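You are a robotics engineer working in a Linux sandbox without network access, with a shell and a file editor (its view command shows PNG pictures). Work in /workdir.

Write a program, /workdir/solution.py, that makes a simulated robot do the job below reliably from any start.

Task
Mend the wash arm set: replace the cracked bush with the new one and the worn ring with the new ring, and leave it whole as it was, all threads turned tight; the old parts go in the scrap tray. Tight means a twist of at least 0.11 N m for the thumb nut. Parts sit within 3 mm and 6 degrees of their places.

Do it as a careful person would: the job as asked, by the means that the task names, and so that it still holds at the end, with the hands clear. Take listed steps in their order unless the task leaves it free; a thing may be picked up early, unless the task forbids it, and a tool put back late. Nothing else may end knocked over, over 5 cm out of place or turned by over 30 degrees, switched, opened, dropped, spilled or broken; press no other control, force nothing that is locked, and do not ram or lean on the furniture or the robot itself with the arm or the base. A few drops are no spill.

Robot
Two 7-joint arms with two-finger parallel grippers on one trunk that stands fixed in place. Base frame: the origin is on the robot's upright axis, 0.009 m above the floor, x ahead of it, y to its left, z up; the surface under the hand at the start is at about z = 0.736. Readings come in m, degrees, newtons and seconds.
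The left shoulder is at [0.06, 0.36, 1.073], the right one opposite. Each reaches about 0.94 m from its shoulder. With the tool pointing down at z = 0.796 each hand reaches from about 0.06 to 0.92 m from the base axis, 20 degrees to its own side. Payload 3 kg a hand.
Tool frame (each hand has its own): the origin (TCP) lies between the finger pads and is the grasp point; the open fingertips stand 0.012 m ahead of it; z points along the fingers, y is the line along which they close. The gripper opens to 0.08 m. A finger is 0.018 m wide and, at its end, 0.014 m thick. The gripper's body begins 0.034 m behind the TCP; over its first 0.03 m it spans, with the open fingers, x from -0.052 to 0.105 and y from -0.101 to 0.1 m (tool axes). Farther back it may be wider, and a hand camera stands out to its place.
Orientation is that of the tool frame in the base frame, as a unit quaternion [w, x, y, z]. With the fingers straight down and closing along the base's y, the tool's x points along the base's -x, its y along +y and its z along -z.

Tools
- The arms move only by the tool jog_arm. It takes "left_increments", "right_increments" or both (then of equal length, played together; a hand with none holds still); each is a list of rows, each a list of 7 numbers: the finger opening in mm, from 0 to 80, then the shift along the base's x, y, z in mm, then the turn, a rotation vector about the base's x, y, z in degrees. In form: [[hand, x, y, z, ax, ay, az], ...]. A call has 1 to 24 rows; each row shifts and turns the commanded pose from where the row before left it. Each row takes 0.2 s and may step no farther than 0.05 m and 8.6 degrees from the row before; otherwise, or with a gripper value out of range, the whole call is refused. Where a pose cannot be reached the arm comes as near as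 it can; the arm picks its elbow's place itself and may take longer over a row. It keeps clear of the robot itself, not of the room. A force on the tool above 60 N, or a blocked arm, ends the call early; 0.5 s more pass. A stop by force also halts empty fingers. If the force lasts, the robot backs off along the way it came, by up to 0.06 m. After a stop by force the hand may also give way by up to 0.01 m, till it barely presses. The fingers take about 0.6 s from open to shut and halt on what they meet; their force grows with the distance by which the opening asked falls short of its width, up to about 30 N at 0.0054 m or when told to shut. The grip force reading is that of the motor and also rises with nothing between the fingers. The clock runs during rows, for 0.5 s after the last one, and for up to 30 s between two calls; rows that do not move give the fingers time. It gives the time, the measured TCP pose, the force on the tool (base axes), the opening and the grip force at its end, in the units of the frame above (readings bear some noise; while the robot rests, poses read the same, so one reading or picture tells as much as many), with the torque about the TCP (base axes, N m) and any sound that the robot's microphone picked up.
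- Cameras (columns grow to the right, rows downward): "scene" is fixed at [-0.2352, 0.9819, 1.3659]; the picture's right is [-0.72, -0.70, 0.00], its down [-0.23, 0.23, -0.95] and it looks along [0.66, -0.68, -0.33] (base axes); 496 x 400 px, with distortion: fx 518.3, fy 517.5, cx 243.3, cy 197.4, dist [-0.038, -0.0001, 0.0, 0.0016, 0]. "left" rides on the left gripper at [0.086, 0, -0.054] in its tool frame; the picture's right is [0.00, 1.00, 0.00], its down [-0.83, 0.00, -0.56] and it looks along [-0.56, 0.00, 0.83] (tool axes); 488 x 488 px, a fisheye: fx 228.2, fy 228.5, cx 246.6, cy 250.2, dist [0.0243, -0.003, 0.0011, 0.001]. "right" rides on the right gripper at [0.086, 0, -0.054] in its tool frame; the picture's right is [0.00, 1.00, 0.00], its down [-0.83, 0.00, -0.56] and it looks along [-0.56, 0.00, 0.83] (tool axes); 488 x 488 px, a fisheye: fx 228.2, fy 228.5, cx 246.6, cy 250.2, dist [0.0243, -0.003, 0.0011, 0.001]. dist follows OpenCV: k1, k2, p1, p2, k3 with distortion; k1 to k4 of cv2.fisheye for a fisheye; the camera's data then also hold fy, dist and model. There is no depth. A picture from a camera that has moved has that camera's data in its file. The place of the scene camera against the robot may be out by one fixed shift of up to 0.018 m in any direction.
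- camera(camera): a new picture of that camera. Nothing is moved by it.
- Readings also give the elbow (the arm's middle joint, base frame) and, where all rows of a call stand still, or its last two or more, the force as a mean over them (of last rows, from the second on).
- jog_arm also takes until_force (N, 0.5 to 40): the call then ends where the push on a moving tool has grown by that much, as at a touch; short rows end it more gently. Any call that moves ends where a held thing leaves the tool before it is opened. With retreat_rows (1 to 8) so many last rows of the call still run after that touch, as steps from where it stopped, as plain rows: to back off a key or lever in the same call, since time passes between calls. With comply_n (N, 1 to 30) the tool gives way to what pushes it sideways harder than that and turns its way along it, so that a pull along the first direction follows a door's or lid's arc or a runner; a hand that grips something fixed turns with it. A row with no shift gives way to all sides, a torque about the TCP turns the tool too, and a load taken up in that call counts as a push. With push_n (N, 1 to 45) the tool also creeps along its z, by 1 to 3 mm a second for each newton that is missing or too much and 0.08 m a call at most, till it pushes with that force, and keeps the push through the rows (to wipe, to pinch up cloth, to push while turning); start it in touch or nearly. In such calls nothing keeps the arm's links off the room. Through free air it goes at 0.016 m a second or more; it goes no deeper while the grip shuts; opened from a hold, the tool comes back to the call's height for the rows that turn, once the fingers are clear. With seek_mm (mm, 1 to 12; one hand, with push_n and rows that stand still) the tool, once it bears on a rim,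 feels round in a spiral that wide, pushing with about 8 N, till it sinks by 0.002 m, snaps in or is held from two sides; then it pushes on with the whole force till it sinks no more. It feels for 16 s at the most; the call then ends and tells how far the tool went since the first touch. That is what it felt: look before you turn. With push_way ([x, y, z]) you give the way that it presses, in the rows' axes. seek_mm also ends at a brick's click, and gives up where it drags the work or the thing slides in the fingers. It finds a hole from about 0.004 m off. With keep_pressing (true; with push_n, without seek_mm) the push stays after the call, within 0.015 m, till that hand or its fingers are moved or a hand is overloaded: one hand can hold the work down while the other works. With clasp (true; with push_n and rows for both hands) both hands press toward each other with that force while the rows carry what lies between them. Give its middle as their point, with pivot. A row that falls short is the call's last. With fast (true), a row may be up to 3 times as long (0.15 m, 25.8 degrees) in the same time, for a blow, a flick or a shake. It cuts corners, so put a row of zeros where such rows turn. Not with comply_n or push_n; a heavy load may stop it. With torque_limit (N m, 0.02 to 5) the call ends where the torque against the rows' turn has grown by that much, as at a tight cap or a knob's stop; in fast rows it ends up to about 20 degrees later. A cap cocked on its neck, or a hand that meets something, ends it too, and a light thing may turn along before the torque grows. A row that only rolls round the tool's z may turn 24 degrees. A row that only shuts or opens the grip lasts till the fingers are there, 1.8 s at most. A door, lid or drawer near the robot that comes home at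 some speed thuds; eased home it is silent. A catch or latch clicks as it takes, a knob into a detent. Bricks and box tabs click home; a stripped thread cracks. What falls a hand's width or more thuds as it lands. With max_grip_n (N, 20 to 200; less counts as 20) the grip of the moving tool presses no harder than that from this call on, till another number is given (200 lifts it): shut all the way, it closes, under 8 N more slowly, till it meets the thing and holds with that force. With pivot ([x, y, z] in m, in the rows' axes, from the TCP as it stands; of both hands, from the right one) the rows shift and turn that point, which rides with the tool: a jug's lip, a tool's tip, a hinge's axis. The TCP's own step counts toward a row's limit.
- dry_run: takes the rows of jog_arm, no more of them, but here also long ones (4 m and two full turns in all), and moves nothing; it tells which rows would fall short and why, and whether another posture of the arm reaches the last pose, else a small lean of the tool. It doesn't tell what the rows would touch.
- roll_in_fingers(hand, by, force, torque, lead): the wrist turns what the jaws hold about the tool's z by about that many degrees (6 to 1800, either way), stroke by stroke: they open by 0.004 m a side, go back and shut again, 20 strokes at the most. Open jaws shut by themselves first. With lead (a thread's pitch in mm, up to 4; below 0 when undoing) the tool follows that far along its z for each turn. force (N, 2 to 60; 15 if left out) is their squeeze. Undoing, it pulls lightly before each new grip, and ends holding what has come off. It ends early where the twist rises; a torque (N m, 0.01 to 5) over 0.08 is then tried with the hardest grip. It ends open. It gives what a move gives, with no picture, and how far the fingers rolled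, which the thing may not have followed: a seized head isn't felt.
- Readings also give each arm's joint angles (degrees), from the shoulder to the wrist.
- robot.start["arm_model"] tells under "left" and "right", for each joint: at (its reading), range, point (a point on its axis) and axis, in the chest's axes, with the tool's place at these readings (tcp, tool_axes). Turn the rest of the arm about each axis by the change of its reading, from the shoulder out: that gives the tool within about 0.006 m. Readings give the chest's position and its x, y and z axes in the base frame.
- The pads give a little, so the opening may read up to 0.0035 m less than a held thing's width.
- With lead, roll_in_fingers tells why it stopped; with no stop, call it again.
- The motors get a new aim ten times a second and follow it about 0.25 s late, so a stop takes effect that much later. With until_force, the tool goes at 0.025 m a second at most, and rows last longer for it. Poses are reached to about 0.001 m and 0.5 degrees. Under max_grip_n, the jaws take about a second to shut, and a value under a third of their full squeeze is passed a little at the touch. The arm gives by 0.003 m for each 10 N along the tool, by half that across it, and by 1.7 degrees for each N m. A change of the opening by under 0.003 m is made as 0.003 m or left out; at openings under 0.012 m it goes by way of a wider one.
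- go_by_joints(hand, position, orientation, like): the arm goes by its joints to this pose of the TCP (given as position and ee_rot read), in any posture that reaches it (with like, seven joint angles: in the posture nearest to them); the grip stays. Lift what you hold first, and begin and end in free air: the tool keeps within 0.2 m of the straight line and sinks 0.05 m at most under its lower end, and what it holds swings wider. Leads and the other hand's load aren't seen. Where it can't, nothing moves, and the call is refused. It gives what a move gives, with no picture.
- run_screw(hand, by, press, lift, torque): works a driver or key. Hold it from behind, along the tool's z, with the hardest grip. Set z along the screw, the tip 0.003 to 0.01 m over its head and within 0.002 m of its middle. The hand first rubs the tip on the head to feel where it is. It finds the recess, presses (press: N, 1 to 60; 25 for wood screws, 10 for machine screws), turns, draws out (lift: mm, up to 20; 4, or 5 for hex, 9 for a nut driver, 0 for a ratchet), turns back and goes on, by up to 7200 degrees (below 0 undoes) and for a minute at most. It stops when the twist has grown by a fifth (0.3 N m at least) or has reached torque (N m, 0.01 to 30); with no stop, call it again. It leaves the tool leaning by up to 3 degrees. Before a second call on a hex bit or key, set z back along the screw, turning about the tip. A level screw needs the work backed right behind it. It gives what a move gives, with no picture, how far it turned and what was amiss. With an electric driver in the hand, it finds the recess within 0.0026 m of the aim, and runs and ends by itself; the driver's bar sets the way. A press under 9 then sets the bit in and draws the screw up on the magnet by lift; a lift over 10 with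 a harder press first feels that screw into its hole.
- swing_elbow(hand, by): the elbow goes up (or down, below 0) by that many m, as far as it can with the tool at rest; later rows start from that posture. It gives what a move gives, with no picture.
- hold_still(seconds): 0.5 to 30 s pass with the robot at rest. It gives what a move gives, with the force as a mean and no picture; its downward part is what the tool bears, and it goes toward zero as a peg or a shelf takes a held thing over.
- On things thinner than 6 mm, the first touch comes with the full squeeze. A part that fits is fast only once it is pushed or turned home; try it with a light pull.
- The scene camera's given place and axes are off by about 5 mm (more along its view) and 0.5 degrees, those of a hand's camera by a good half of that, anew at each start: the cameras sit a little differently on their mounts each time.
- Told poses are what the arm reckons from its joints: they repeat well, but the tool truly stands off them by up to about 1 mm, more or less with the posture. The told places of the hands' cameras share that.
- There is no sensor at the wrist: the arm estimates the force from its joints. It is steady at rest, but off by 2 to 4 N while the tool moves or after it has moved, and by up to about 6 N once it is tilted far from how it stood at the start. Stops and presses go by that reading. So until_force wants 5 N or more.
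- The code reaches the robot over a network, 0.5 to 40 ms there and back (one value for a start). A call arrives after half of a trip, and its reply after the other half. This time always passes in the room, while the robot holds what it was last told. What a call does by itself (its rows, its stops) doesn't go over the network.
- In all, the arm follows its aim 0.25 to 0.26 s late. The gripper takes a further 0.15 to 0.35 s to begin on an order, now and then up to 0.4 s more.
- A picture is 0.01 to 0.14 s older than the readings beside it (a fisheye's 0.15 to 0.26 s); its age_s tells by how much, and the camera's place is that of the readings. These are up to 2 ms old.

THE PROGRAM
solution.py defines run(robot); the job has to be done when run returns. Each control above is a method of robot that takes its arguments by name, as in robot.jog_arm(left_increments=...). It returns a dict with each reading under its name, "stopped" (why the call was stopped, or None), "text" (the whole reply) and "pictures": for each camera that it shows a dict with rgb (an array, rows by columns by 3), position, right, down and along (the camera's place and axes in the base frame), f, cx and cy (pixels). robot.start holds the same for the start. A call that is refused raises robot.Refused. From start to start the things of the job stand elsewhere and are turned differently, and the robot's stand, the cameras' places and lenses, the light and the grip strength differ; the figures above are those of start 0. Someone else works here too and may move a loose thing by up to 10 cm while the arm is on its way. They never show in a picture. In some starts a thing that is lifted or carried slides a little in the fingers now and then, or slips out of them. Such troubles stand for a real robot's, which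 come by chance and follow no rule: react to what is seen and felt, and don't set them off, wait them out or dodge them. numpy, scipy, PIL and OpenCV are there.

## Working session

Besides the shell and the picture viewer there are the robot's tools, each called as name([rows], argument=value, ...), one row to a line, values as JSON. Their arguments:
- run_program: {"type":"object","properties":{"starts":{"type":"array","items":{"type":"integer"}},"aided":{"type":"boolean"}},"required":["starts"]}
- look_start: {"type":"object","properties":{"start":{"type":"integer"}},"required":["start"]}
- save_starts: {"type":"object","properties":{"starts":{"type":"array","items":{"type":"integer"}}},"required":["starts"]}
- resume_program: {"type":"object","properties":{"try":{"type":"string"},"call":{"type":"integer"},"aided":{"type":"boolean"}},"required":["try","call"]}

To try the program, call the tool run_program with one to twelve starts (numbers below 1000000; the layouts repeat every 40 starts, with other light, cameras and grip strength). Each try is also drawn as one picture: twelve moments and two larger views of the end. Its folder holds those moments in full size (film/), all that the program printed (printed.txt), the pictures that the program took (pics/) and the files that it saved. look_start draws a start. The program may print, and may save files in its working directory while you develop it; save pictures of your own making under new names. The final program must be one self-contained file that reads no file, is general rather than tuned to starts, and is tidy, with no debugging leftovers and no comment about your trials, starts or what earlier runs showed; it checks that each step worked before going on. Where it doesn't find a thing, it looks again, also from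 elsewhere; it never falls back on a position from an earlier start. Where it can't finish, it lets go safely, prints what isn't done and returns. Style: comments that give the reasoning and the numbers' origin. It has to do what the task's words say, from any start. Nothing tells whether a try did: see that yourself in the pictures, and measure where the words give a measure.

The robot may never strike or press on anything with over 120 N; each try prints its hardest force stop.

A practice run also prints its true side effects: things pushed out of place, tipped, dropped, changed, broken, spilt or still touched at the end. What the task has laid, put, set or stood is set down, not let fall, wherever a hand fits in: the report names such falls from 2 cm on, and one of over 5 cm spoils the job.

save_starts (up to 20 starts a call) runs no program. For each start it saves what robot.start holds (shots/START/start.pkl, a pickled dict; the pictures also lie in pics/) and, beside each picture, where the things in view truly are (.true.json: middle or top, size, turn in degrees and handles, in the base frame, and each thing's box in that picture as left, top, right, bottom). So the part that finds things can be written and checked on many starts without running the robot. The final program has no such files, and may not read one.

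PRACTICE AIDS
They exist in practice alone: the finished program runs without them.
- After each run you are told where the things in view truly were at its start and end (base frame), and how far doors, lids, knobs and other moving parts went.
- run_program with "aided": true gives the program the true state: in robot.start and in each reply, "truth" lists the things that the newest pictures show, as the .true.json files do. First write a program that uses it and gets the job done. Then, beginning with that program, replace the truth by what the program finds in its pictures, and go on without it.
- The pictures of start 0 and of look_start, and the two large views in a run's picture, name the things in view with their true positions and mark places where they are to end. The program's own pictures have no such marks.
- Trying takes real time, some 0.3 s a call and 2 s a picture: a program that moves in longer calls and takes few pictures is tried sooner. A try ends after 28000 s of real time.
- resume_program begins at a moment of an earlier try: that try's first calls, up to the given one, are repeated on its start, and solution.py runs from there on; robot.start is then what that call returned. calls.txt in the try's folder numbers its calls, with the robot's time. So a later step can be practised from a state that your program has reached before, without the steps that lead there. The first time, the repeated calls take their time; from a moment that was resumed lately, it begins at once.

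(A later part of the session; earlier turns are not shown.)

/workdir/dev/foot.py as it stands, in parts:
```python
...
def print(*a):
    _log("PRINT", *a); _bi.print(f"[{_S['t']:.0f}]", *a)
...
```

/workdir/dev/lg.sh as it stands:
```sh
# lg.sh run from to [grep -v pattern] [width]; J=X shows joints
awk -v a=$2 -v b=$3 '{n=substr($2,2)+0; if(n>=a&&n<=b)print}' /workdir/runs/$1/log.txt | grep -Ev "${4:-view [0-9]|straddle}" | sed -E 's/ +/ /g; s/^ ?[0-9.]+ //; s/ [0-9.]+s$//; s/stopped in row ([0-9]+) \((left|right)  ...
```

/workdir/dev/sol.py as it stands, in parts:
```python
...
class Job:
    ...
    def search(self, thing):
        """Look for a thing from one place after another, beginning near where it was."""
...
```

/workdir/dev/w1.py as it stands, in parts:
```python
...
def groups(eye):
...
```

```bash
cd /workdir && cat /tmp/o1.txt; sh dev/lg.sh 018_start13 8 60 "^$" 210 | grep -v "view " | cut -c1-200 | head -90
```

```text
 5 | stand 4@0.49 1@0.47
 6 | stand 5@0.46 1@0.44 | scrap tray 6@0.44 3@0.49
 8 | stand 5@0.41 1@0.48
13 | scrap tray 13@0.42 3@0.41
15 | stand 1@0.49 4@0.39
32 | scrap tray 15@0.37 0@0.55
35 | stand 4@0.49 4@0.47
#8 see stand v4 g1 s 0.30 vis 0.74 [704.1 -33.4 756.3] err [ -0.9 -0.4 -10.2] yaw -0.4 !!
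#8 see stand v4 g1 NONE [(0.3, 0.46)]
#8 see stand v4 g1 s 0.30 vis 0.74 [704.1 -33.4 756.3] err [ -0.9 -0.4 -10.2] yaw -0.4 !!
#8 see stand v4 g1 s 0.09 vis 0.41 [793.5 58.2 756.3] err [ 88.5 91.2 -10.2] yaw 2.1 !!
#8 see stand v4 g1 s 0.09 vis 0.32 [ 767.3 -154.9 756.3] err [ 62.3 -121.9 -10.2] yaw -1.7 !!
#8 see stand v4 g1 s 0.24 vis 0.41 [ 771.5 -150.1 756.3] err [ 66.5 -117.1 -10.2] yaw 4.6 !!
#8 see stand v4 g1 NONE [(0.49, 0.37)]
#9 r 6 [ 51.4 -5.6 -50 0 0 -42.9] -> [704.3 -33.3 922.6] o 80.0 F [ 0.8 -0.5 1.4] 
#10 see stand v5 g1 s 0.27 vis 0.71 [704.5 -32.2 756.3] err [ -0.5 0.8 -10.2] yaw -0.2 !!
#10 see stand v5 g1 s 0.27 vis 0.71 [704.5 -32.2 756.3] err [ -0.5 0.8 -10.2] yaw -0.2 !!
#10 see stand v5 g1 NONE [(0.19, 0.87)]
#10 see stand v5 g1 NONE [(0.29, 0.75)]
#10 see stand v5 g1 NONE [(0.28, 0.75)]
#10 see stand v5 g1 NONE [(0.27, 0.7)]
#10 see stand v5 g1 NONE [(0.17, 0.87)]
#10 see scrap tray v0 g1 s 0.38 vis 0.65 [ 564.1 -278.2 759.3] err [ 1.1 49.8 0.3] yaw 3.4 !!
#10 see scrap tray v0 g1 s 0.37 vis 0.65 [ 564. -280 759.3] err [ 1. 48. 0.3] yaw 3.5 !!
#10 see scrap tray v0 g1 s 0.36 vis 0.65 [ 563.6 -278. 759.3] err [ 0.6 50 0.3] yaw 2.3 !!
#10 see scrap tray v0 g1 s 0.36 vis 0.64 [ 564.3 -276.9 759.3] err [ 1.3 51.1 0.3] yaw 4.0 !!
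#10 see scrap tray v0 g1 s 0.46 vis 0.51 [ 561.7 -310.8 759.3] err [-1.3 17.2 0.3] yaw 0.8 !!
#10 see scrap tray v0 g1 s 0.36 vis 0.65 [ 563.6 -279. 759.3] err [ 0.6 49. 0.3] yaw 2.0 !!
#10 see scrap tray v1 g1 s 0.49 vis 1.00 [ 558.6 -326.8 759.3] err [-4.4 1.2 0.3] yaw -0.1 !!
#10 see scrap tray v1 g1 s 0.49 vis 1.00 [ 558.6 -326.9 759.3] err [-4.4 1.1 0.3] yaw -0.1 !!
#10 see scrap tray v1 g1 s 0.43 vis 1.00 [ 560.3 -313.4 759.3] err [-2.7 14.6 0.3] yaw -0.3 !!
#10 see scrap tray v1 g1 s 0.49 vis 1.00 [ 558.7 -326.8 759.3] err [-4.3 1.2 0.3] yaw -0.1 !!
#10 see scrap tray v1 g1 s 0.49 vis 1.00 [ 558.6 -326.9 759.3] err [-4.4 1.1 0.3] yaw -0.0 !!
#10 see scrap tray v1 g1 s 0.32 vis 1.00 [ 545.3 -325.3 759.3] err [-17.7 2.7 0.3] yaw 0.1 !!
#10 see scrap tray v2 g1 s 0.75 vis 0.97 [ 563.4 -327.9 759.3] err [0.4 0.1 0.3] yaw 0.4
#10 see scrap tray v2 g1 s 0.46 vis 0.97 [ 567.7 -292. 759.3] err [ 4.7 36. 0.3] yaw 0.1 !!
#10 see scrap tray v2 g1 s 0.75 vis 0.97 [ 563.4 -327.9 759.3] err [0.4 0.1 0.3] yaw 0.4
#10 see scrap tray v2 g1 s 0.50 vis 0.97 [ 565.4 -311.5 759.3] err [ 2.4 16.5 0.3] yaw 0.2 !!
#10 see scrap tray v2 g1 NONE [(0.23, 1.0)]
#10 see scrap tray v2 g1 s 0.75 vis 0.97 [ 563.4 -328. 759.3] err [0.4 0 0.3] yaw 0.4
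#10 see scrap tray v3 g1 NONE [(0.66, 0.94)]
#10 see scrap tray v3 g1 NONE [(0.65, 0.96)]
#10 see scrap tray v3 g1 NONE [(0.66, 0.88)]
#10 see scrap tray v3 g1 NONE [(0.67, 0.93)]
#10 see scrap tray v3 g1 NONE [(0.57, 0.98)]
#10 see scrap tray v3 g1 NONE [(0.65, 0.94)]
#10 see scrap tray v5 g1 s 0.73 vis 1.00 [ 564.7 -328.5 759.3] err [ 1.7 -0.5 0.3] yaw -0.9
#10 see scrap tray v5 g1 s 0.48 vis 1.00 [ 571. -278.1 759.3] err [ 8. 49.9 0.3] yaw 0.4 !!
#10 see scrap tray v5 g1 s 0.51 vis 1.00 [ 566.9 -310.8 759.3] err [ 3.9 17.2 0.3] yaw -1.0 !!
#10 see scrap tray v5 g1 s 0.33 vis 1.00 [ 571.2 -329. 759.3] err [ 8.2 -1. 0.3] yaw -8.3 !!
#10 see scrap tray v5 g1 s 0.40 vis 1.00 [ 569.3 -291.8 759.3] err [ 6.3 36.2 0.3] yaw 0.4 !!
#10 see scrap tray v5 g1 s 0.48 vis 1.00 [ 571.7 -277.9 759.3] err [ 8.7 50.1 0.3] yaw -1.2 !!
#10 see new bush v0 g1 s 0.83 vis 1.00 [587.9 221.4 759.3] err [-2.1 -0.6 0.3] tilt 0.5/0
#10 see new bush v0 g1 NONE [(0.0, 0.0)]
#10 see new bush v0 g1 NONE [(0.37, 1.0)]
#10 see new bush v0 g1 NONE [(0.3, 1.0)]
#10 see new bush v0 g1 NONE [(0.3, 1.0)]
#10 see new bush v0 g1 NONE [(0.39, 1.0)]
#10 see new bush v1 g1 s 0.77 vis 1.00 [587.5 220.2 759.3] err [-2.4 -1.8 0.3] tilt 0.5/0
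#10 see new bush v1 g1 NONE [(0.0, 0.0)]
#10 see new bush v1 g1 s 0.77 vis 1.00 [587.4 219.3 759.8] err [-2.6 -2.7 0.8] tilt 0.2/0
#10 see new bush v1 g1 NONE [(0.42, 1.0)]
#10 see new bush v1 g1 NONE [(0.0, 0.0)]
#10 see new bush v1 g1 s 0.28 vis 1.00 [662.3 12.2 771.8] err [ 72.3 -209.8 12.8] tilt 0.2/0 !!
#10 see new bush v2 g1 s 0.73 vis 1.00 [587.7 221.2 759.4] err [-2.3 -0.9 0.4] tilt 0.6/0
#10 see new bush v2 g1 NONE [(0.61, 1.0)]
#10 see new bush v2 g1 NONE [(0.27, 1.0)]
#10 see new bush v2 g1 NONE [(0.0, 0.0)]
#10 see new bush v2 g1 NONE [(0.0, 0.0)]
#10 see new bush v2 g1 NONE [(0.24, 1.0)]
#10 see new bush v3 g1 NONE [(0.2, 0.69)]
#10 see new bush v3 g1 NONE [(0.21, 0.65)]
#10 see new bush v3 g1 NONE [(0.21, 0.64)]
#10 see new bush v3 g1 NONE [(0.22, 0.69)]
#10 see new bush v3 g1 NONE [(0.21, 0.69)]
#10 see new bush v3 g1 NONE [(0.19, 0.65)]
#10 see new bush v5 g1 NONE [(0.26, 0.98)]
#10 see new bush v5 g1 NONE [(0.35, 0.95)]
#10 see new bush v5 g1 NONE [(0.28, 0.95)]
#10 see new bush v5 g1 NONE [(0.25, 0.95)]
#10 see new bush v5 g1 NONE [(0.29, 1.0)]
#10 see new bush v5 g1 NONE [(0.13, 0.76)]
#10 see new ring v0 g1 s 0.81 vis 1.00 [562.2 113.8 759.3] err [-1.8 -1.2 0.3] tilt 0.2/0
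#10 see new ring v0 g1 NONE [(0.45, 1.0)]
#10 see new ring v0 g1 NONE [(0.0, 0.0)]
#10 see new ring v0 g1 NONE [(0.0, 0.0)]
#10 see new ring v0 g1 NONE [(0.0, 0.0)]
#10 see new ring v0 g1 NONE [(0.0, 0.0)]
#10 see new ring v1 g1 s 0.80 vis 1.00 [562.2 113.5 759.4] err [-1.8 -1.6 0.4] tilt 0.8/0
#10 see new ring v1 g1 NONE [(0.43, 1.0)]
#10 see new ring v1 g1 NONE [(0.0, 0.0)]
#10 see new ring v1 g1 NONE [(0.0, 0.0)]
#10 see new ring v1 g1 NONE [(0.0, 0.0)]
#10 see new ring v1 g1 NONE [(0.0, 0.0)]
#10 see new ring v2 g1 s 0.83 vis 1.00 [563.1 113.6 759.1] err [-0.9 -1.5 0.1] tilt 0.2/0
#10 see new ring v2 g1 NONE [(0.42, 1.0)]
#10 see new ring v2 g1 NONE [(0.0, 0.0)]
```

```bash
cd /workdir && awk '/> scrap cracked/{f=1} /> mount new bush/{if(f) exit} f' runs/018_start24/log.txt | sed 's/  */ /g' | grep -v " view " | cut -c1-190
```

```text
 215.3 #119 > scrap cracked bush
 215.3 #119 > pick_up cracked bush right 0
 215.3 #119 > reach_for cracked bush
 219.9 #121 jog_ l 14 [250.7 -60.6 0.1 24.1 -40.3 -59.6] -> [791.8 103.5 926.1] o 61.6 F [-2.4 -0.7 -1.1] M [-0.07, -0.26, -0.13] J [ 37 43 -17 88 -52 35 -82] 
 219.9 #122 see stand v30 g1 s 0.88 vis 0.80 [793.7 106.4 760.3] err [-0.3 0.4 0.8] yaw -0.6 tilt 0.0/0 0.01s
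 219.9 #122 see thumb nut v30 g1 s 0.88 vis 1.00 [779.6 363.9 760.1] err [ 0.6 -1.1 0.1] tilt 0.4/0 0.01s
 219.9 #122 see new bush v30 g1 s 0.89 vis 1.00 [787.6 273. 760.1] err [-0.4 -0.1 0.1] tilt 0.3/0 0.01s
 219.9 #122 see new ring v30 g3 s 0.83 vis 1.00 [584.5 302.3 754.2] err [-3.5 4.3 -5.8] tilt 0.1/0 !! 0.02s
 219.9 #122 see cracked bush v30 g1 s 0.68 vis 0.79 [793.2 106.2 799.7] err [-0.8 0.2 -0.3] tilt 0.0/0 0.01s
 219.9 #122 > descend left 10
 222.0 #123 jog_ l 5 [ -0.1 0.2 -99.5 -0. -0. -0. ] -> [791.9 103.3 827.6] o 61.6 F [-2. 0.1 -0.8] M [-0.3, -0.3, -0.05] J [ 37 54 -19 84 -56 31 -74] 
 222.9 #124 jog_ l 1 [ -0.1 0.1 -10.1 -0. -0. -0. ] {'until_force': 7} -> [791.6 103.9 816.7] o 61.6 F [-2.1 -0.8 0.5] M [-0.1, -0.18, 0.07] J [ 37 55 -19 83 -56 30 -73] 
 224.5 #125 jog_ l 1 [0. 0. 0. 0. 0. 0.] -> [791.3 104.1 816.5] o 41.2 F [-1.4 -1.3 -0.5] M [-0.11, -0.19, 0.08] J [ 37 55 -19 83 -56 30 -73] 
 224.5 #125 > lift left
 228.4 #126 jog_ l 5 [ 0. 0. 84. -0. -0. 0.] {'until_force': 12} -> [790.9 104.1 901.3] o 41.2 F [-1.8 -0.4 -3.1] M [-0.01, -0.42, -0.09] J [ 36 45 -17 88 -54 33 -80] 
 229.1 #127 jog_ l 1 [ 0. 0. 25.5 -0. -0. 0. ] -> [791.3 104.4 925.6] o 41.2 F [-1.1 0.2 -2.6] M [-0.2, -0.26, -0.1] J [ 36 42 -16 88 -53 35 -82] 
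 229.1 #127 > lay_down left right 0
 229.1 #127 > carry_to left 12
 229.1 #128 dry left left hand would fall short: row 3, 4, 5, 6, 7 (row 3: the arm is stretched; short by 0.036 m and 21.0 degrees;
 229.1 #129 dry left left hand would fall short: row 3, 4, 5, 6, 7 (row 3: the arm is stretched; short by 0.032 m and 16.0 degrees;
 230.5 #131 jog_ l 4 [ -58.4 -139. 0.1 0. -0. 18.9] -> [732.3 -34.6 926. ] o 41.2 F [-0.7 -0.5 -1.6] M [-0.06, -0.15, -0.12] J [ 47 55 -12 62 -41 69 -73] 
 230.5 #132 see cracked bush v31 g1 s 0.68 vis 1.00 [733.7 -32.8 909.2] err [-0.3 0.2 -0.8] tilt 0.4/0 0.01s
 230.5 #132 see cracked bush v31 g1 s 0.67 vis 1.00 [733.7 -32.8 909.1] err [-0.3 0.2 -0.9] tilt 0.4/0 0.01s
 230.5 #132 see stand v31 g1 s 0.82 vis 0.94 [793.8 106. 760.3] err [-0.2 -0. 0.8] yaw -0.6 tilt 0.0/0 0.01s
 230.5 #132 > set_down left 12
 233.0 #133 jog_ l 7 [ 0. 0. -134.7 -0. 0. 0. ] -> [732.7 -35.2 791.9] o 41.2 F [-2.3 1. -1.3] M [-0.14, -0.27, -0.29] J [ 46 70 -12 55 -41 64 -67] 
 234.6 #134 jog_ l 2 [ 0. 0.1 -22.2 -0. 0. 0. ] {'until_force': 7} -> [732.5 -34.9 776.5] o 41.2 F [-2.8 -0.2 0.8] M [-0.16, -0.19, -0.26] stopped in row 2 (left hand): the force on the tool
 235.5 #135 jog_ l 1 [0. 0. 0. 0. 0. 0.] -> [732.4 -34.9 776.3] o 54.1 F [-2.7 -0.2 -0.2] M [-0.19, -0.2, -0.26] J [ 46 72 -12 54 -41 63 -66] 
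 236.8 #136 jog_ l 4 [ 0. 0. 149.8 0. 0. -0. ] -> [732.6 -35. 926.1] o 54.1 F [-2.3 -0.6 -2.3] M [0.06, -0.26, -0.21] J [ 46 55 -11 63 -41 69 -72] 
 236.8 #137 see cracked bush v32 g1 s 0.86 vis 1.00 [733.8 -32.5 760. ] err [-0.2 0.5 0. ] tilt 0.2/0 0.01s
 236.8 #137 > pick_up cracked bush right 0
 242.9 #138 jog_ l 22 [-332.7 564.7 134. -35.9 30.3 130.2] -> [ 400.7 529.7 1060.9] o 54.1 F [ 0.6 -2.2 -0.5] M [0.17, -0.01, 0.01] J [-12 -30 -14 149 -8 60 -20] 
 246.5 #140 jog_ r 15 [ 333.9 497.5 -133.9 -0. -0. 0.1] -> [734.3 -32. 926.8] o 62.1 F [-2.5 -0.3 0.2] M [0.16, -0.26, 0.05] J [ 13 47 20 71 -16 64 33] 
 246.5 #141 see stand v33 g1 s 0.52 vis 0.92 [795.1 105.6 760.3] err [ 1.1 -0.4 0.8] yaw -0.4 tilt 0.0/0 0.01s
 246.5 #141 see stand v33 g1 s 0.52 vis 0.92 [795.1 105.6 760.3] err [ 1.1 -0.4 0.8] yaw -0.4 tilt 0.0/0 0.01s
 246.5 #141 see stand v33 g1 s 0.33 vis 0.92 [795.2 95.1 760.3] err [ 1.2 -10.9 0.8] yaw -0.2 tilt 0.0/0 !! 0.01s
 246.5 #141 see stand v33 g1 s 0.52 vis 0.92 [795. 105.6 760.3] err [ 1. -0.4 0.8] yaw -0.4 tilt 0.0/0 0.01s
 246.5 #141 see stand v33 g1 s 0.25 vis 0.92 [806.8 105.6 760.3] err [12.8 -0.4 0.8] yaw -0.6 tilt 0.0/0 !! 0.01s
 246.5 #141 see stand v33 g1 s 0.41 vis 0.92 [795. 108.1 760.3] err [1. 2.1 0.8] yaw -0.3 tilt 0.0/0 0.01s
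 246.5 #141 see stand v33 g1 s 0.23 vis 0.92 [795.3 85.4 760.3] err [ 1.3 -20.6 0.8] yaw -0.2 tilt 0.0/0 !! 0.01s
 246.5 #141 see scrap tray v33 g1 s 0.64 vis 1.00 [ 691.6 -206. 760.3] err [-0.4 -1. 0.3] yaw -0.8 tilt 0.0/0 0.01s
 246.5 #141 see scrap tray v33 g1 s 0.64 vis 1.00 [ 691.5 -206. 760.3] err [-0.5 -1. 0.3] yaw -0.8 tilt 0.0/0 0.01s
 246.5 #141 see scrap tray v33 g1 s 0.46 vis 1.00 [ 691.4 -179.6 760.3] err [-0.6 25.4 0.3] yaw -1.3 tilt 0.0/0 !! 0.01s
 246.5 #141 see scrap tray v33 g1 s 0.32 vis 1.00 [ 692.1 -193.4 760.3] err [ 0.1 11.6 0.3] yaw -0.1 tilt 0.0/0 !! 0.01s
 246.5 #141 see scrap tray v33 g1 s 0.48 vis 0.98 [ 699.4 -205.9 760.3] err [ 7.4 -0.9 0.3] yaw -0.4 tilt 0.0/0 !! 0.01s
 246.5 #141 see scrap tray v33 g1 s 0.34 vis 1.00 [ 691.4 -169.9 760.3] err [-0.6 35.1 0.3] yaw -1.2 tilt 0.0/0 !! 0.01s
 246.5 #141 see scrap tray v33 g1 s 0.28 vis 1.00 [ 663.8 -190.7 760.3] err [-28.2 14.3 0.3] yaw 89.2 tilt 0.0/0 !! 0.01s
 246.5 #141 see steel rinse arm v33 g1 s 0.45 vis 0.99 [661.2 66.8 760.7] err [ 1.2 -0.2 0.7] yaw -0.6 tilt 0.0/0 0.02s
 246.5 #141 see steel rinse arm v33 g1 s 0.45 vis 0.99 [661.3 66.7 760.7] err [ 1.3 -0.3 0.7] yaw -0.8 tilt 0.0/0 0.02s
 246.5 #141 see steel rinse arm v33 g1 NONE [(0.2, 0.99)] 0.01s
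 246.5 #141 see steel rinse arm v33 g1 NONE [(0.36, 0.99)] 0.01s
 246.5 #141 see steel rinse arm v33 g1 NONE [(0.22, 0.98)] 0.01s
 246.5 #141 see steel rinse arm v33 g1 NONE [(0.27, 0.98)] 0.01s
 246.5 #141 see steel rinse arm v33 g1 NONE [(0.33, 1.0)] 0.01s
 246.5 #141 see worn ring v33 g1 s 0.85 vis 0.90 [ 692.2 -170.5 764.3] err [ 1.2 -0.5 0.3] tilt 0.3/0 0.01s
 246.5 #141 see cracked bush v33 g1 s 0.91 vis 1.00 [735.7 -33.3 760.5] err [ 1.6 -0.3 0.5] tilt 0.8/0 0.01s
 246.5 #141 see cracked bush v33 g1 s 0.90 vis 1.00 [735.6 -33.3 760.3] err [ 1.6 -0.3 0.3] tilt 0.0/0 0.01s
 250.2 #142 jog_ r 5 [ 1.8 -0.9 -94.5 -0. -0. 0. ] -> [736.1 -32.5 832.2] o 62.1 F [-0.6 -1.1 -0.4] M [-0.04, 0.09, 0.35] J [ 13 55 19 72 -19 56 34] 
 250.2 #143 see cracked bush v34 g1 s 0.84 vis 1.00 [735.6 -33.2 760.6] err [ 1.5 -0.1 0.6] tilt 0.7/0 0.01s
 250.2 #143 see cracked bush v34 g1 s 0.81 vis 1.00 [735.6 -33.1 760.4] err [ 1.6 -0.1 0.4] tilt 0.0/0 0.01s
 250.2 #143 > descend right 18
 251.7 #144 jog_ r 2 [ -0.1 0. -36.9 -0. -0. 0. ] -> [736.8 -33.1 795.7] o 62.1 F [-0.8 -0.7 -0.5] M [0.11, -0.07, -0.07] J [ 13 59 18 70 -19 53 34] 
 252.9 #145 jog_ r 1 [ -0.2 -0. -18.1 -0. 0. 0. ] {'until_force': 7} -> [736.4 -33.3 777. ] o 62.1 F [-1.7 -1.3 0. ] M [0.07, 0.1, 0.12] J [ 14 61 18 70 -19 52 34] 
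 254.5 #146 jog_ r 1 [0. 0. 0. 0. 0. 0.] -> [736.5 -33.4 777.6] o 40.5 F [-2. -1.7 -0.1] M [0.29, -0.07, 0.08] J [ 14 61 18 70 -19 52 34] 
 254.5 #146 > lift right
 256.0 #147 jog_ r 5 [ 0. 0. 149.4 0. 0. 0. ] -> [736.3 -32.8 926.2] o 40.5 F [-0.2 -0.2 0.1] M [0.0, -0.1, 0.13] J [ 13 47 19 71 -16 64 33] 
 256.0 #147 > carry_to right 8
 258.1 #149 jog_ r 6 [ -43.2 -184.3 0. -0. 0. -45. ] -> [ 692.8 -217.1 927.1] o 40.5 F [-1. -0.6 0.2] M [0.14, 0.18, 0.04] J [ 1 27 13 104 -8 50 62] 
 258.1 #150 see cracked bush v35 g1 s 0.65 vis 0.99 [ 692.9 -216.6 910.9] err [ 1.9 -0.5 0.9] tilt 0.9/0 0.01s
 258.1 #150 see cracked bush v35 g8 s 0.65 vis 0.99 [ 692.9 -216.6 910.9] err [ 1.9 -0.5 0.9] tilt 0.9/0 0.06s
 258.1 #150 see scrap tray v35 g1 s 0.47 vis 1.00 [ 692.8 -207. 760.3] err [ 0.8 -2. 0.3] yaw -0.7 tilt 0.0/0 0.01s
 258.1 #150 see scrap tray v35 g1 s 0.49 vis 1.00 [ 692.7 -203.9 760.3] err [0.7 1.1 0.3] yaw -0.6 tilt 0.0/0 0.01s
 258.1 #150 see scrap tray v35 g1 NONE [(0.32, 1.0)] 0.01s
 258.1 #150 see scrap tray v35 g1 s 0.40 vis 1.00 [ 692.6 -191. 760.3] err [ 0.6 14. 0.3] yaw -0.6 tilt 0.0/0 !! 0.01s
 258.1 #150 see scrap tray v35 g1 s 0.42 vis 1.00 [ 692.8 -212.2 760.3] err [ 0.8 -7.2 0.3] yaw -0.8 tilt 0.0/0 !! 0.01s
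 258.1 #150 see scrap tray v35 g1 NONE [(0.3, 1.0)] 0.01s
 258.1 #150 see scrap tray v35 g1 s 0.48 vis 1.00 [ 661.5 -197.2 760.3] err [-30.5 7.8 0.3] yaw 89.2 tilt 0.0/0 !! 0.01s
 258.1 #150 see worn ring v35 g1 s 0.85 vis 1.00 [ 692.1 -170.1 764.7] err [ 1.2 -0. 0.7] tilt 0.5/0 0.01s
 258.1 #150 > set_down right 8
 261.2 #151 jog_ r 7 [ 0. 0. -132.3 0. -0. -0. ] -> [ 693.7 -217.1 794.9] o 40.5 F [-0.5 -0.1 -0.3] M [0.15, -0.09, 0.11] J [ 4 41 10 103 -10 37 64] 
 262.7 #152 jog_ r 2 [ -0.2 -0. -22.4 0. 0. -0. ] {'until_force': 7} -> [ 693.7 -216.7 780.8] o 40.5 F [-0.9 0.2 0.5] M [0.03, 0.07, 0.19] stopped in row 2 (right hand): the force on the too
 263.8 #153 jog_ r 1 [0. 0. 0. 0. 0. 0.] -> [ 692.7 -217. 780.8] o 50.6 F [-0.9 0.3 0.4] M [0.13, 0.12, 0.16] J [ 4 42 9 103 -11 36 64] 
 265.1 #154 jog_ r 4 [ -0.1 -0. 145.5 0. 0. -0. ] -> [ 692.5 -217.4 925.5] o 50.6 F [-0.4 -0.5 -1. ] M [0.11, -0.08, -0.01] J [ 3 27 11 104 -7 50 62] 
 265.1 #155 see cracked bush v36 g1 s 0.86 vis 1.00 [ 693.2 -214.8 764.2] err [ 0.2 -0.7 0.2] tilt 0.9/0 0.01s
```

```bash
cd /workdir && ls runs/018_start24 runs/018_start24/film; grep -n -i "thud\|heard\|sound\|click" runs/018_start24/log.txt | cut -c1-300 | head; grep " #15[0-4] " runs/018_start24/log.txt | grep jog | sed 's/  */ /g'; sed -n 145,158p runs/018_start24/calls.txt | cut -c1-200; tail -30 runs/018_start24/log.txt | sed 's/  */ /g' | grep -v "scrap tray"| cut -c1-170
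```

```text
runs/018_start24:
calls.txt
film
film.png
log.txt
pics
printed.txt
rec.pkl
solution.py

runs/018_start24/film:
00_0s.png
01_44s.png
02_66s.png
03_97s.png
04_124s.png
05_148s.png
06_186s.png
07_220s.png
08_276s.png
09_345s.png
10_407s.png
11_499s.png
 261.2 #151 jog_ r 7 [ 0. 0. -132.3 0. -0. -0. ] -> [ 693.7 -217.1 794.9] o 40.5 F [-0.5 -0.1 -0.3] M [0.15, -0.09, 0.11] J [ 4 41 10 103 -10 37 64] 
 262.7 #152 jog_ r 2 [ -0.2 -0. -22.4 0. 0. -0. ] {'until_force': 7} -> [ 693.7 -216.7 780.8] o 40.5 F [-0.9 0.2 0.5] M [0.03, 0.07, 0.19] stopped in row 2 (right hand): the force on the tool changed by as much as was asked; the commanded pose now lies on the row's line, as far along as the tool go J [ 4 42 9 103 -11 36 64] 
 263.8 #153 jog_ r 1 [0. 0. 0. 0. 0. 0.] -> [ 692.7 -217. 780.8] o 50.6 F [-0.9 0.3 0.4] M [0.13, 0.12, 0.16] J [ 4 42 9 103 -11 36 64] 
 265.1 #154 jog_ r 4 [ -0.1 -0. 145.5 0. 0. -0. ] -> [ 692.5 -217.4 925.5] o 50.6 F [-0.4 -0.5 -1. ] M [0.11, -0.08, -0.01] J [ 3 27 11 104 -7 50 62] 
145 252.9 s jog_arm
146 254.5 s jog_arm
147 256.0 s jog_arm
148 256.4 s dry_run
149 258.1 s jog_arm
150 258.6 s camera
151 261.2 s jog_arm
152 262.7 s jog_arm
153 263.8 s jog_arm
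154 265.1 s jog_arm
155 265.6 s camera
156 268.4 s jog_arm
157 268.4 s dry_run
158 274.1 s jog_arm
 484.3 #278 view 68 left
 484.3 #278 see stand v68 g1 s 0.76 vis 0.48 [793.1 105.7 760.3] err [-0.9 -0.3 0.8] yaw -0.7 tilt 0.0/0 0.01s
 484.3 #278 see thumb nut v68 g1 s 0.64 vis 1.00 [793.4 105.8 881. ] err [-0.6 -0.2 -0. ] tilt 0.0/0 0.01s
 485.5 #279 jog_ l 1 [ 0. 0. 28.7 -0. -0. 0. ] -> [793.8 105.7 925.1] o 48.1 F [ 0.5 -0.9 -1.6] M [0.13, -0.01, -0.01] J [ 8 54 20 59 -18 70 -114] 
 485.5 #280 view 69 left
 485.5 #280 see stand v69 g1 s 0.80 vis 0.48 [792.7 105.6 760.3] err [-1.3 -0.4 0.8] yaw -0.7 tilt 0.0/0 0.01s
 485.5 #280 see thumb nut v69 g1 s 0.77 vis 1.00 [793.1 105.8 880.9] err [-0.9 -0.2 -0.1] tilt 0.0/0 0.01s
 485.5 #280 > line_up steel rinse arm
 485.5 #281 view 70 left
 485.5 #281 see stand v70 g1 s 0.79 vis 0.48 [792.9 105.7 760.3] err [-1.1 -0.3 0.8] yaw -0.7 tilt 0.0/0 0.01s
 485.5 #281 see steel rinse arm v70 g5 s 0.40 vis 0.61 [793.2 105. 856.4] err [-0.8 0. -1.6] yaw -0.5 tilt 0.0/0 0.07s
 485.5 #281 > check_tray
 491.2 #282 jog_ l 17 [-393.7 424.7 134.2 -0. -0. 139.7] -> [ 400. 530.3 1059.7] o 48.1 F [ 0. -2.4 -1. ] M [0.22, -0.07, 0.07] J [-27 -29 0 149 0 60 -27] 
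 494.5 #283 jog_ r 10 [ 212.1 323.8 -104. -0. 0.1 0.1] -> [ 611.5 -206.3 956.7] o 50.6 F [ 0.1 1. -1.5] M [-0.19, 0.11, 0.0] J [ 2 12 14 121 -4 47 18] 
 494.5 #284 view 71 right
 494.5 #284 see worn ring v71 g1 s 0.81 vis 1.00 [ 692.6 -170.4 764.4] err [ 1.5 -0.4 0.4] tilt 1.1/0 0.01s
 494.5 #284 see cracked bush v71 g1 s 0.87 vis 1.00 [ 693.9 -215.2 764.4] err [ 0.8 -1.1 0.4] tilt 0.8/0 0.01s
 494.5 #284 > scrap worn ring
 494.5 #284 > scrap cracked bush
 494.5 #284 PRINT Done: the set is whole and tight, and the old parts are in the tray.
 494.5 #284 > withdraw
 498.7 #285 jog_ r 10 [-212. -323.9 103.9 -0. 0.1 -0.1] -> [ 401.2 -529.2 1060.1] o 50.6 F [ 0.5 -1.1 0. ] M [0.08, -0.03, 0.15] J [-17 -29 -9 149 -5 60 -22] 
 498.7 #285 cpu 43.06762129
```

View /workdir/runs/018_start24/film.png

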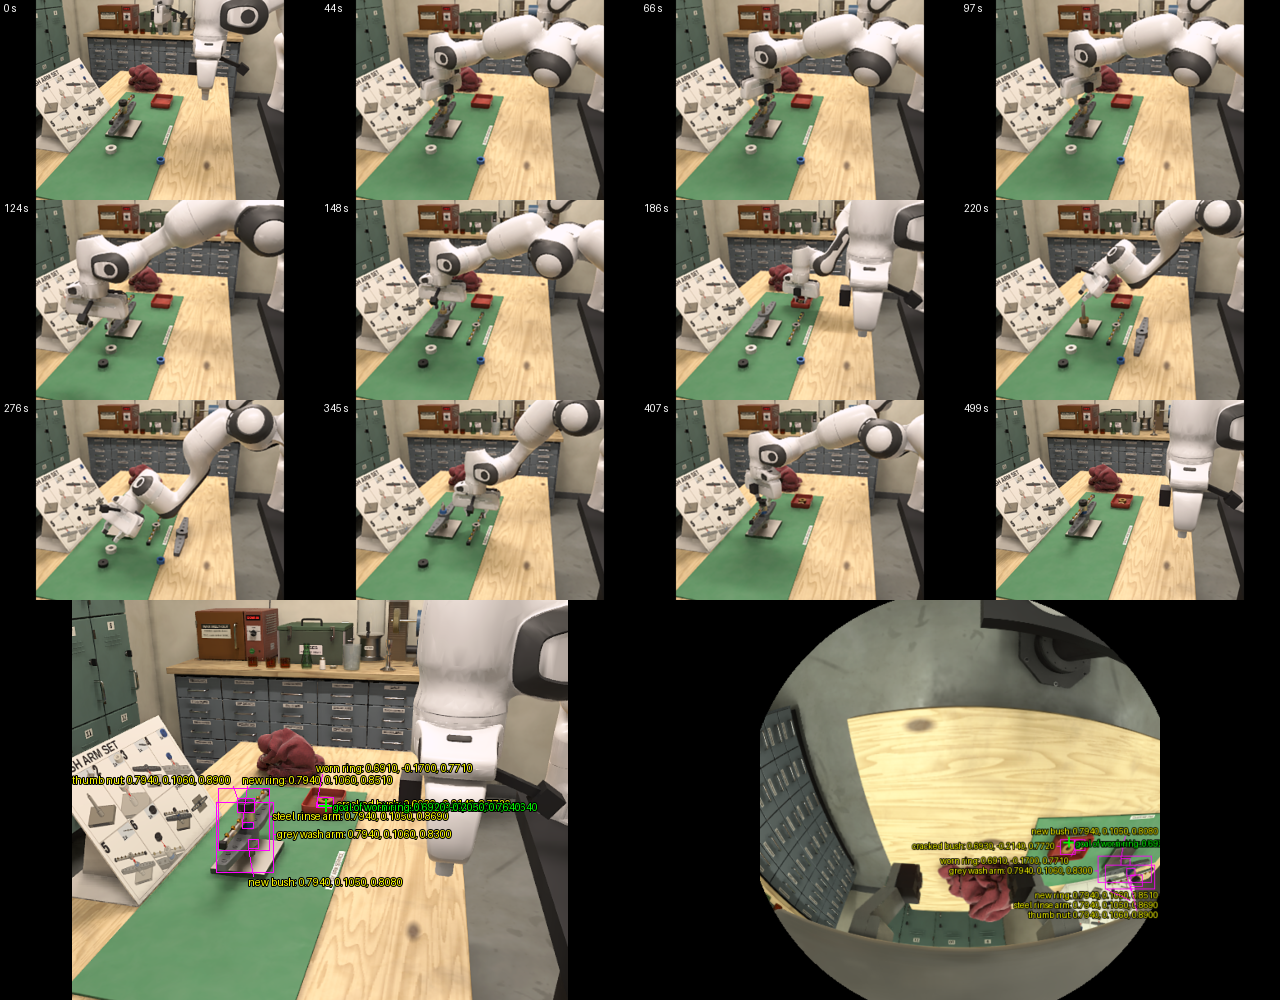

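```bash
cd /workdir && cat > dev/sd.py <<'EOF'
import glob,re,sys
for d in sorted(sum((glob.glob('/workdir/runs/'+p) for p in sys.argv[1:]),[])):
    L=[re.sub(' +',' ',l) for l in open(d+'/log.txt')]
    cur=None
    for i,l in enumerate(L):
        m=re.search(r'> (scrap|mount|lay_aside|lay_ready) (.*)',l)
        if m: cur=m[2]
        if '> set_down' in l and cur.startswith('cracked'):
            J=[x for x in L[i+1:i+9] if 'jog_' in x][:3]
            t=[float(x.split()[0]) for x in [l]+J]
            print(d[-11:],l.split('>')[1].strip(),[round(b-a,1) for a,b in zip(t,t[1:])],[re.search(r'-> \[(.*?)\] o (\S+)',x).groups() for x in J],re.search(r'jog_ . (\d+)',J[0])[1])
EOF
python3 dev/sd.py '018*' '016*' | cut -c1-200
```

```text
016_start17 set_down left 12 [2.6, 1.9, 0.9] [('613.8 192. 780.3', '40.3'), ('614.2 191.4 761.8', '40.3'), ('614.2 191.5 761.7', '54.3')] 7
016_start17 set_down right 8 [4.3, 1.5, 1.1] [(' 732.5 -255.5 778.8', '40.0'), (' 732.7 -255.5 764.8', '40.0'), (' 732.6 -255.5 764.7', '50.1')] 7
016_start19 set_down left 12 [2.6, 1.2, 0.9] [('679. -31.5 832.5', '0.0'), ('678.9 -31.5 832.3', '54.4'), ('678.8 -30.8 914. ', '54.4')] 7
016_start19 set_down right 8 [3.1, 1.5, 1.1] [(' 631.1 -222.9 783.8', '40.3'), (' 630.7 -222.8 768.7', '40.3'), (' 630.7 -222.7 768.6', '50.3')] 7
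/016_start2 set_down left 12 [2.6, 1.9, 1.7] [('675.8 4.6 795.1', '41.0'), ('676.3 4. 775.1', '41.0'), ('675.1 3.5 775.2', '54.0')] 7
/016_start2 set_down right 8 [3.1, 1.5, 0.9] [(' 633.5 -179.4 793.3', '40.3'), (' 633.8 -180.1 779.7', '40.3'), (' 633.7 -179.3 779.8', '50.3')] 7
016_start20 set_down left 12 [2.6, 2.0, 0.9] [('681.3 -84.2 789.3', '40.3'), ('681.8 -85.5 771.4', '40.3'), ('680.9 -84. 771.1', '54.3')] 7
016_start20 set_down right 12 [3.3, 1.6, 1.2] [(' 716.9 -105.5 786.5', '40.3'), (' 716.5 -105.7 771.3', '40.3'), (' 716.5 -105.7 771.2', '54.3')] 7
016_start20 set_down right 12 [3.4, 1.5, 1.4] [(' 725.5 -146. 785.1', '40.3'), (' 726. -146.1 771.1', '40.3'), (' 725.9 -146.2 771. ', '54.3')] 7
016_start20 set_down right 8 [3.9, 1.0, 1.7] [(' 611.7 -237.4 789.9', '40.3'), (' 611.8 -237. 789.4', '40.3'), (' 612. -236.5 789.2', '40.3')] 7
016_start20 set_down right 12 [3.4, 1.5, 1.0] [('682.9 -81.7 785.7', '40.3'), ('683.4 -81.8 771.1', '40.3'), ('682.4 -81.8 771. ', '54.3')] 7
016_start20 set_down right 12 [3.2, 1.6, 1.2] [('754.3 -88.7 785.3', '40.3'), ('755. -88.2 771.1', '40.3'), ('754.3 -89.2 771.1', '54.3')] 7
016_start20 set_down right 12 [2.6, 1.5, 1.2] [(' 762.1 -129.7 785.3', '40.3'), (' 762.3 -130.3 771.1', '40.3'), (' 762.2 -130.2 771. ', '54.3')] 7
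016_start20 set_down right 12 [3.4, 1.5, 1.2] [(' 759. -170. 785.3', '40.0'), (' 758.9 -170.1 771.2', '40.0'), (' 758.9 -170.1 771.1', '54.0')] 7
016_start20 set_down right 12 [2.7, 1.4, 1.0] [(' 755.6 -210. 786.1', '40.0'), (' 754.8 -210.4 771.6', '40.0'), (' 754.8 -210.4 771.5', '54.0')] 7
016_start22 set_down right 12 [3.4, 1.6, 1.1] [(' 700.2 -197.1 783.8', '40.2'), (' 699.8 -196.6 769.2', '40.2'), (' 699.8 -196.6 769.2', '54.2')] 7
016_start22 set_down right 8 [4.5, 1.5, 1.1] [(' 578.7 -369.7 788. ', '40.6'), (' 578.6 -370. 773.6', '40.6'), (' 578.5 -370. 773.6', '50.3')] 7
016_start27 set_down left 12 [3.3, 1.8, 1.0] [('462.6 64.3 779.3', '40.8'), ('463.7 64.5 759. ', '40.8'), ('463.6 64.6 758.9', '53.6')] 7
016_start27 set_down right 8 [3.0, 1.5, 1.1] [(' 692.4 -256.9 782.6', '39.8'), (' 692.8 -256.8 768.9', '39.8'), (' 691.8 -256.8 769. ', '49.8')] 7
016_start28 set_down left 12 [3.3, 1.9, 1.1] [('512.4 82.3 784.8', '40.0'), ('512.2 82. 763.3', '40.0'), ('512.2 82.1 763.3', '54.0')] 7
016_start28 set_down right 8 [3.0, 1.5, 0.9] [(' 789.2 -165.6 788.5', '40.2'), (' 789.2 -164.7 773.2', '40.2'), (' 789.2 -164.7 773. ', '50.2')] 7
/016_start3 set_down right 12 [2.7, 1.7, 1.1] [(' 704.6 -153.5 786.3', '40.9'), (' 705.2 -154.3 769.8', '40.9'), (' 705.1 -154.3 769.8', '53.8')] 7
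/016_start3 set_down right 8 [3.8, 1.5, 1.4] [(' 582.5 -328. 789. ', '41.0'), (' 582.3 -328. 774.3', '41.0'), (' 582.3 -328. 774.2', '50.0')] 7
016_start30 set_down right 12 [2.6, 1.8, 1.0] [(' 746.9 -322. 794.4', '40.0'), (' 746.5 -322.5 776.9', '40.0'), (' 746.5 -322.5 776.8', '54.0')] 7
016_start30 set_down right 8 [3.7, 1.5, 0.9] [(' 604.6 -480. 795.1', '40.0'), (' 604.6 -479. 780.9', '40.0'), (' 604.4 -480.1 780.7', '50.1')] 7
016_start35 set_down right 12 [3.1, 1.9, 1.1] [(' 745.1 -166.6 791.4', '40.7'), (' 745.9 -165.8 773. ', '40.7'), (' 745.3 -166.6 772.8', '53.8')] 7
016_start35 set_down right 8 [3.8, 1.5, 1.5] [(' 640.5 -336.2 791.5', '41.0'), (' 640.6 -336.3 776.8', '41.0'), (' 640.7 -336.3 776.8', '50.2')] 7
/016_start6 set_down left 12 [2.6, 1.6, 1.1] [(' 647. -126. 789.5', '40.5'), (' 646.6 -125.8 773.5', '40.5'), (' 646.6 -125.8 773.4', '54.3')] 7
/016_start6 set_down right 8 [3.7, 1.5, 1.1] [(' 578.1 -296.8 791.9', '40.8'), (' 578.4 -297.2 777.4', '40.8'), (' 578.4 -297.2 777.4', '49.8')] 7
/016_start8 set_down left 12 [3.2, 1.8, 0.9] [('508.5 148.2 774.9', '40.3'), ('509.2 148.3 754.8', '40.3'), ('508.2 147.9 754.9', '54.3')] 7
/016_start8 set_down right 8 [3.0, 1.5, 1.0] [(' 758.6 -157.5 780.4', '40.3'), (' 757.6 -157.8 765. ', '40.3'), (' 757.5 -157.8 764.9', '50.2')] 7
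018_start11 set_down right 12 [3.0, 1.6, 0.9] [(' 761.3 -223.2 780. ', '40.6'), (' 761.5 -223.4 764.5', '40.6'), (' 761.5 -223.4 764.4', '53.8')] 7
018_start11 set_down right 8 [3.8, 1.4, 1.2] [(' 632.7 -385.4 783.9', '41.3'), (' 632.7 -385.6 768.8', '41.3'), (' 632.6 -385.6 768.8', '50.2')] 7
018_start14 set_down right 12 [2.5, 1.5, 1.1] [(' 739.8 -326. 779.4', '40.0'), (' 738.5 -325.5 765.3', '40.0'), (' 738.5 -325.5 765.2', '54.1')] 7
018_start14 set_down right 8 [3.6, 1.5, 0.9] [(' 594. -474.7 783.8', '40.3'), (' 593.9 -475.9 769.9', '40.3'), (' 593.6 -474.8 770. ', '50.2')] 7
018_start15 set_down left 12 [4.1, 1.4, 1.2] [('450. 194.3 767.1', '41.1'), ('450.5 194.8 753.4', '41.1'), ('450.5 194.8 753.3', '54.1')] 8
018_start15 set_down right 8 [3.2, 1.5, 0.9] [(' 627.9 -298.7 777.1', '40.5'), (' 628.1 -298.2 764. ', '40.5'), (' 628. -298.3 763.9', '50.3')] 7
018_start16 set_down left 12 [2.6, 1.5, 1.1] [('560.5 215.4 775.2', '40.8'), ('560.5 215.8 761.4', '40.8'), ('560.5 215.8 761.4', '53.7')] 7
018_start16 set_down right 8 [3.0, 1.5, 1.1] [(' 724.6 -216.3 779.6', '40.8'), (' 724.9 -216. 765.5', '40.8'), (' 724.8 -216. 765.5', '49.8')] 7
018_start18 set_down left 12 [2.5, 1.4, 1.0] [('568.1 226.7 771.5', '41.2'), ('568.3 226.6 757.7', '41.2'), ('568.3 226.6 757.7', '54.2')] 7
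018_start18 set_down right 8 [3.1, 1.4, 0.9] [(' 711.1 -211. 779.8', '40.0'), (' 710. -210.6 766.8', '40.0'), (' 711. -210.7 766.3', '50.0')] 7
018_start20 set_down left 12 [2.5, 1.5, 1.1] [('679.6 -85.8 785.7', '40.3'), ('679.8 -85.8 771.4', '40.3'), ('679.8 -85.7 771.4', '54.3')] 7
018_start20 set_down right 8 [3.8, 1.5, 0.9] [(' 621. -262.7 789.6', '40.6'), (' 621.4 -262.4 775.3', '40.6'), (' 621.4 -262.4 775.3', '50.4')] 7
018_start21 set_down left 12 [2.5, 1.4, 1.4] [('543.2 177.2 774.8', '40.7'), ('543.7 177.5 760.8', '40.7'), ('543.7 177.5 760.8', '53.8')] 7
018_start21 set_down right 8 [3.1, 1.5, 1.1] [(' 671.9 -265.7 780.4', '40.3'), (' 671.8 -266.1 765.9', '40.3'), (' 671.7 -266.1 765.8', '50.4')] 7
018_start23 set_down right 12 [2.4, 1.4, 1.4] [(' 690.6 -195.6 789. ', '40.7'), (' 689.5 -195.3 774.1', '40.7'), (' 690.6 -195.4 774.2', '54.0')] 7
018_start23 set_down right 8 [2.6, 1.5, 1.4] [(' 584. -375.1 793. ', '41.0'), (' 583.1 -375.8 778.2', '41.0'), (' 583.2 -375.7 778.2', '50.2')] 7
018_start24 set_down left 12 [2.5, 1.6, 0.9] [('732.7 -35.2 791.9', '41.2'), ('732.5 -34.9 776.5', '41.2'), ('732.4 -34.9 776.3', '54.1')] 7
018_start24 set_down right 8 [3.1, 1.5, 1.1] [(' 693.7 -217.1 794.9', '40.5'), (' 693.7 -216.7 780.8', '40.5'), (' 692.7 -217. 780.8', '50.6')] 7
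/018_start3 set_down right 12 [2.9, 1.4, 1.1] [(' 704.4 -156.1 783.4', '41.0'), (' 704.2 -155.8 769.3', '41.0'), (' 704.2 -155.8 769.3', '54.0')] 7
/018_start3 set_down right 8 [3.0, 1.5, 1.1] [(' 582.1 -328.5 788.6', '40.9'), (' 582.7 -329.1 774.2', '40.9'), (' 582.6 -329.1 774.1', '49.9')] 7
/018_start7 set_down right 12 [2.4, 1.6, 0.9] [(' 704.1 -147.6 781.2', '39.8'), (' 704.1 -148.2 765.9', '39.8'), (' 704.1 -148.2 765.8', '53.8')] 7
/018_start7 set_down right 8 [3.7, 1.5, 1.1] [(' 611.7 -337. 791.8', '39.5'), (' 612.2 -337.2 778.1', '39.5'), (' 612.2 -337.2 778.1', '50.4')] 7
```

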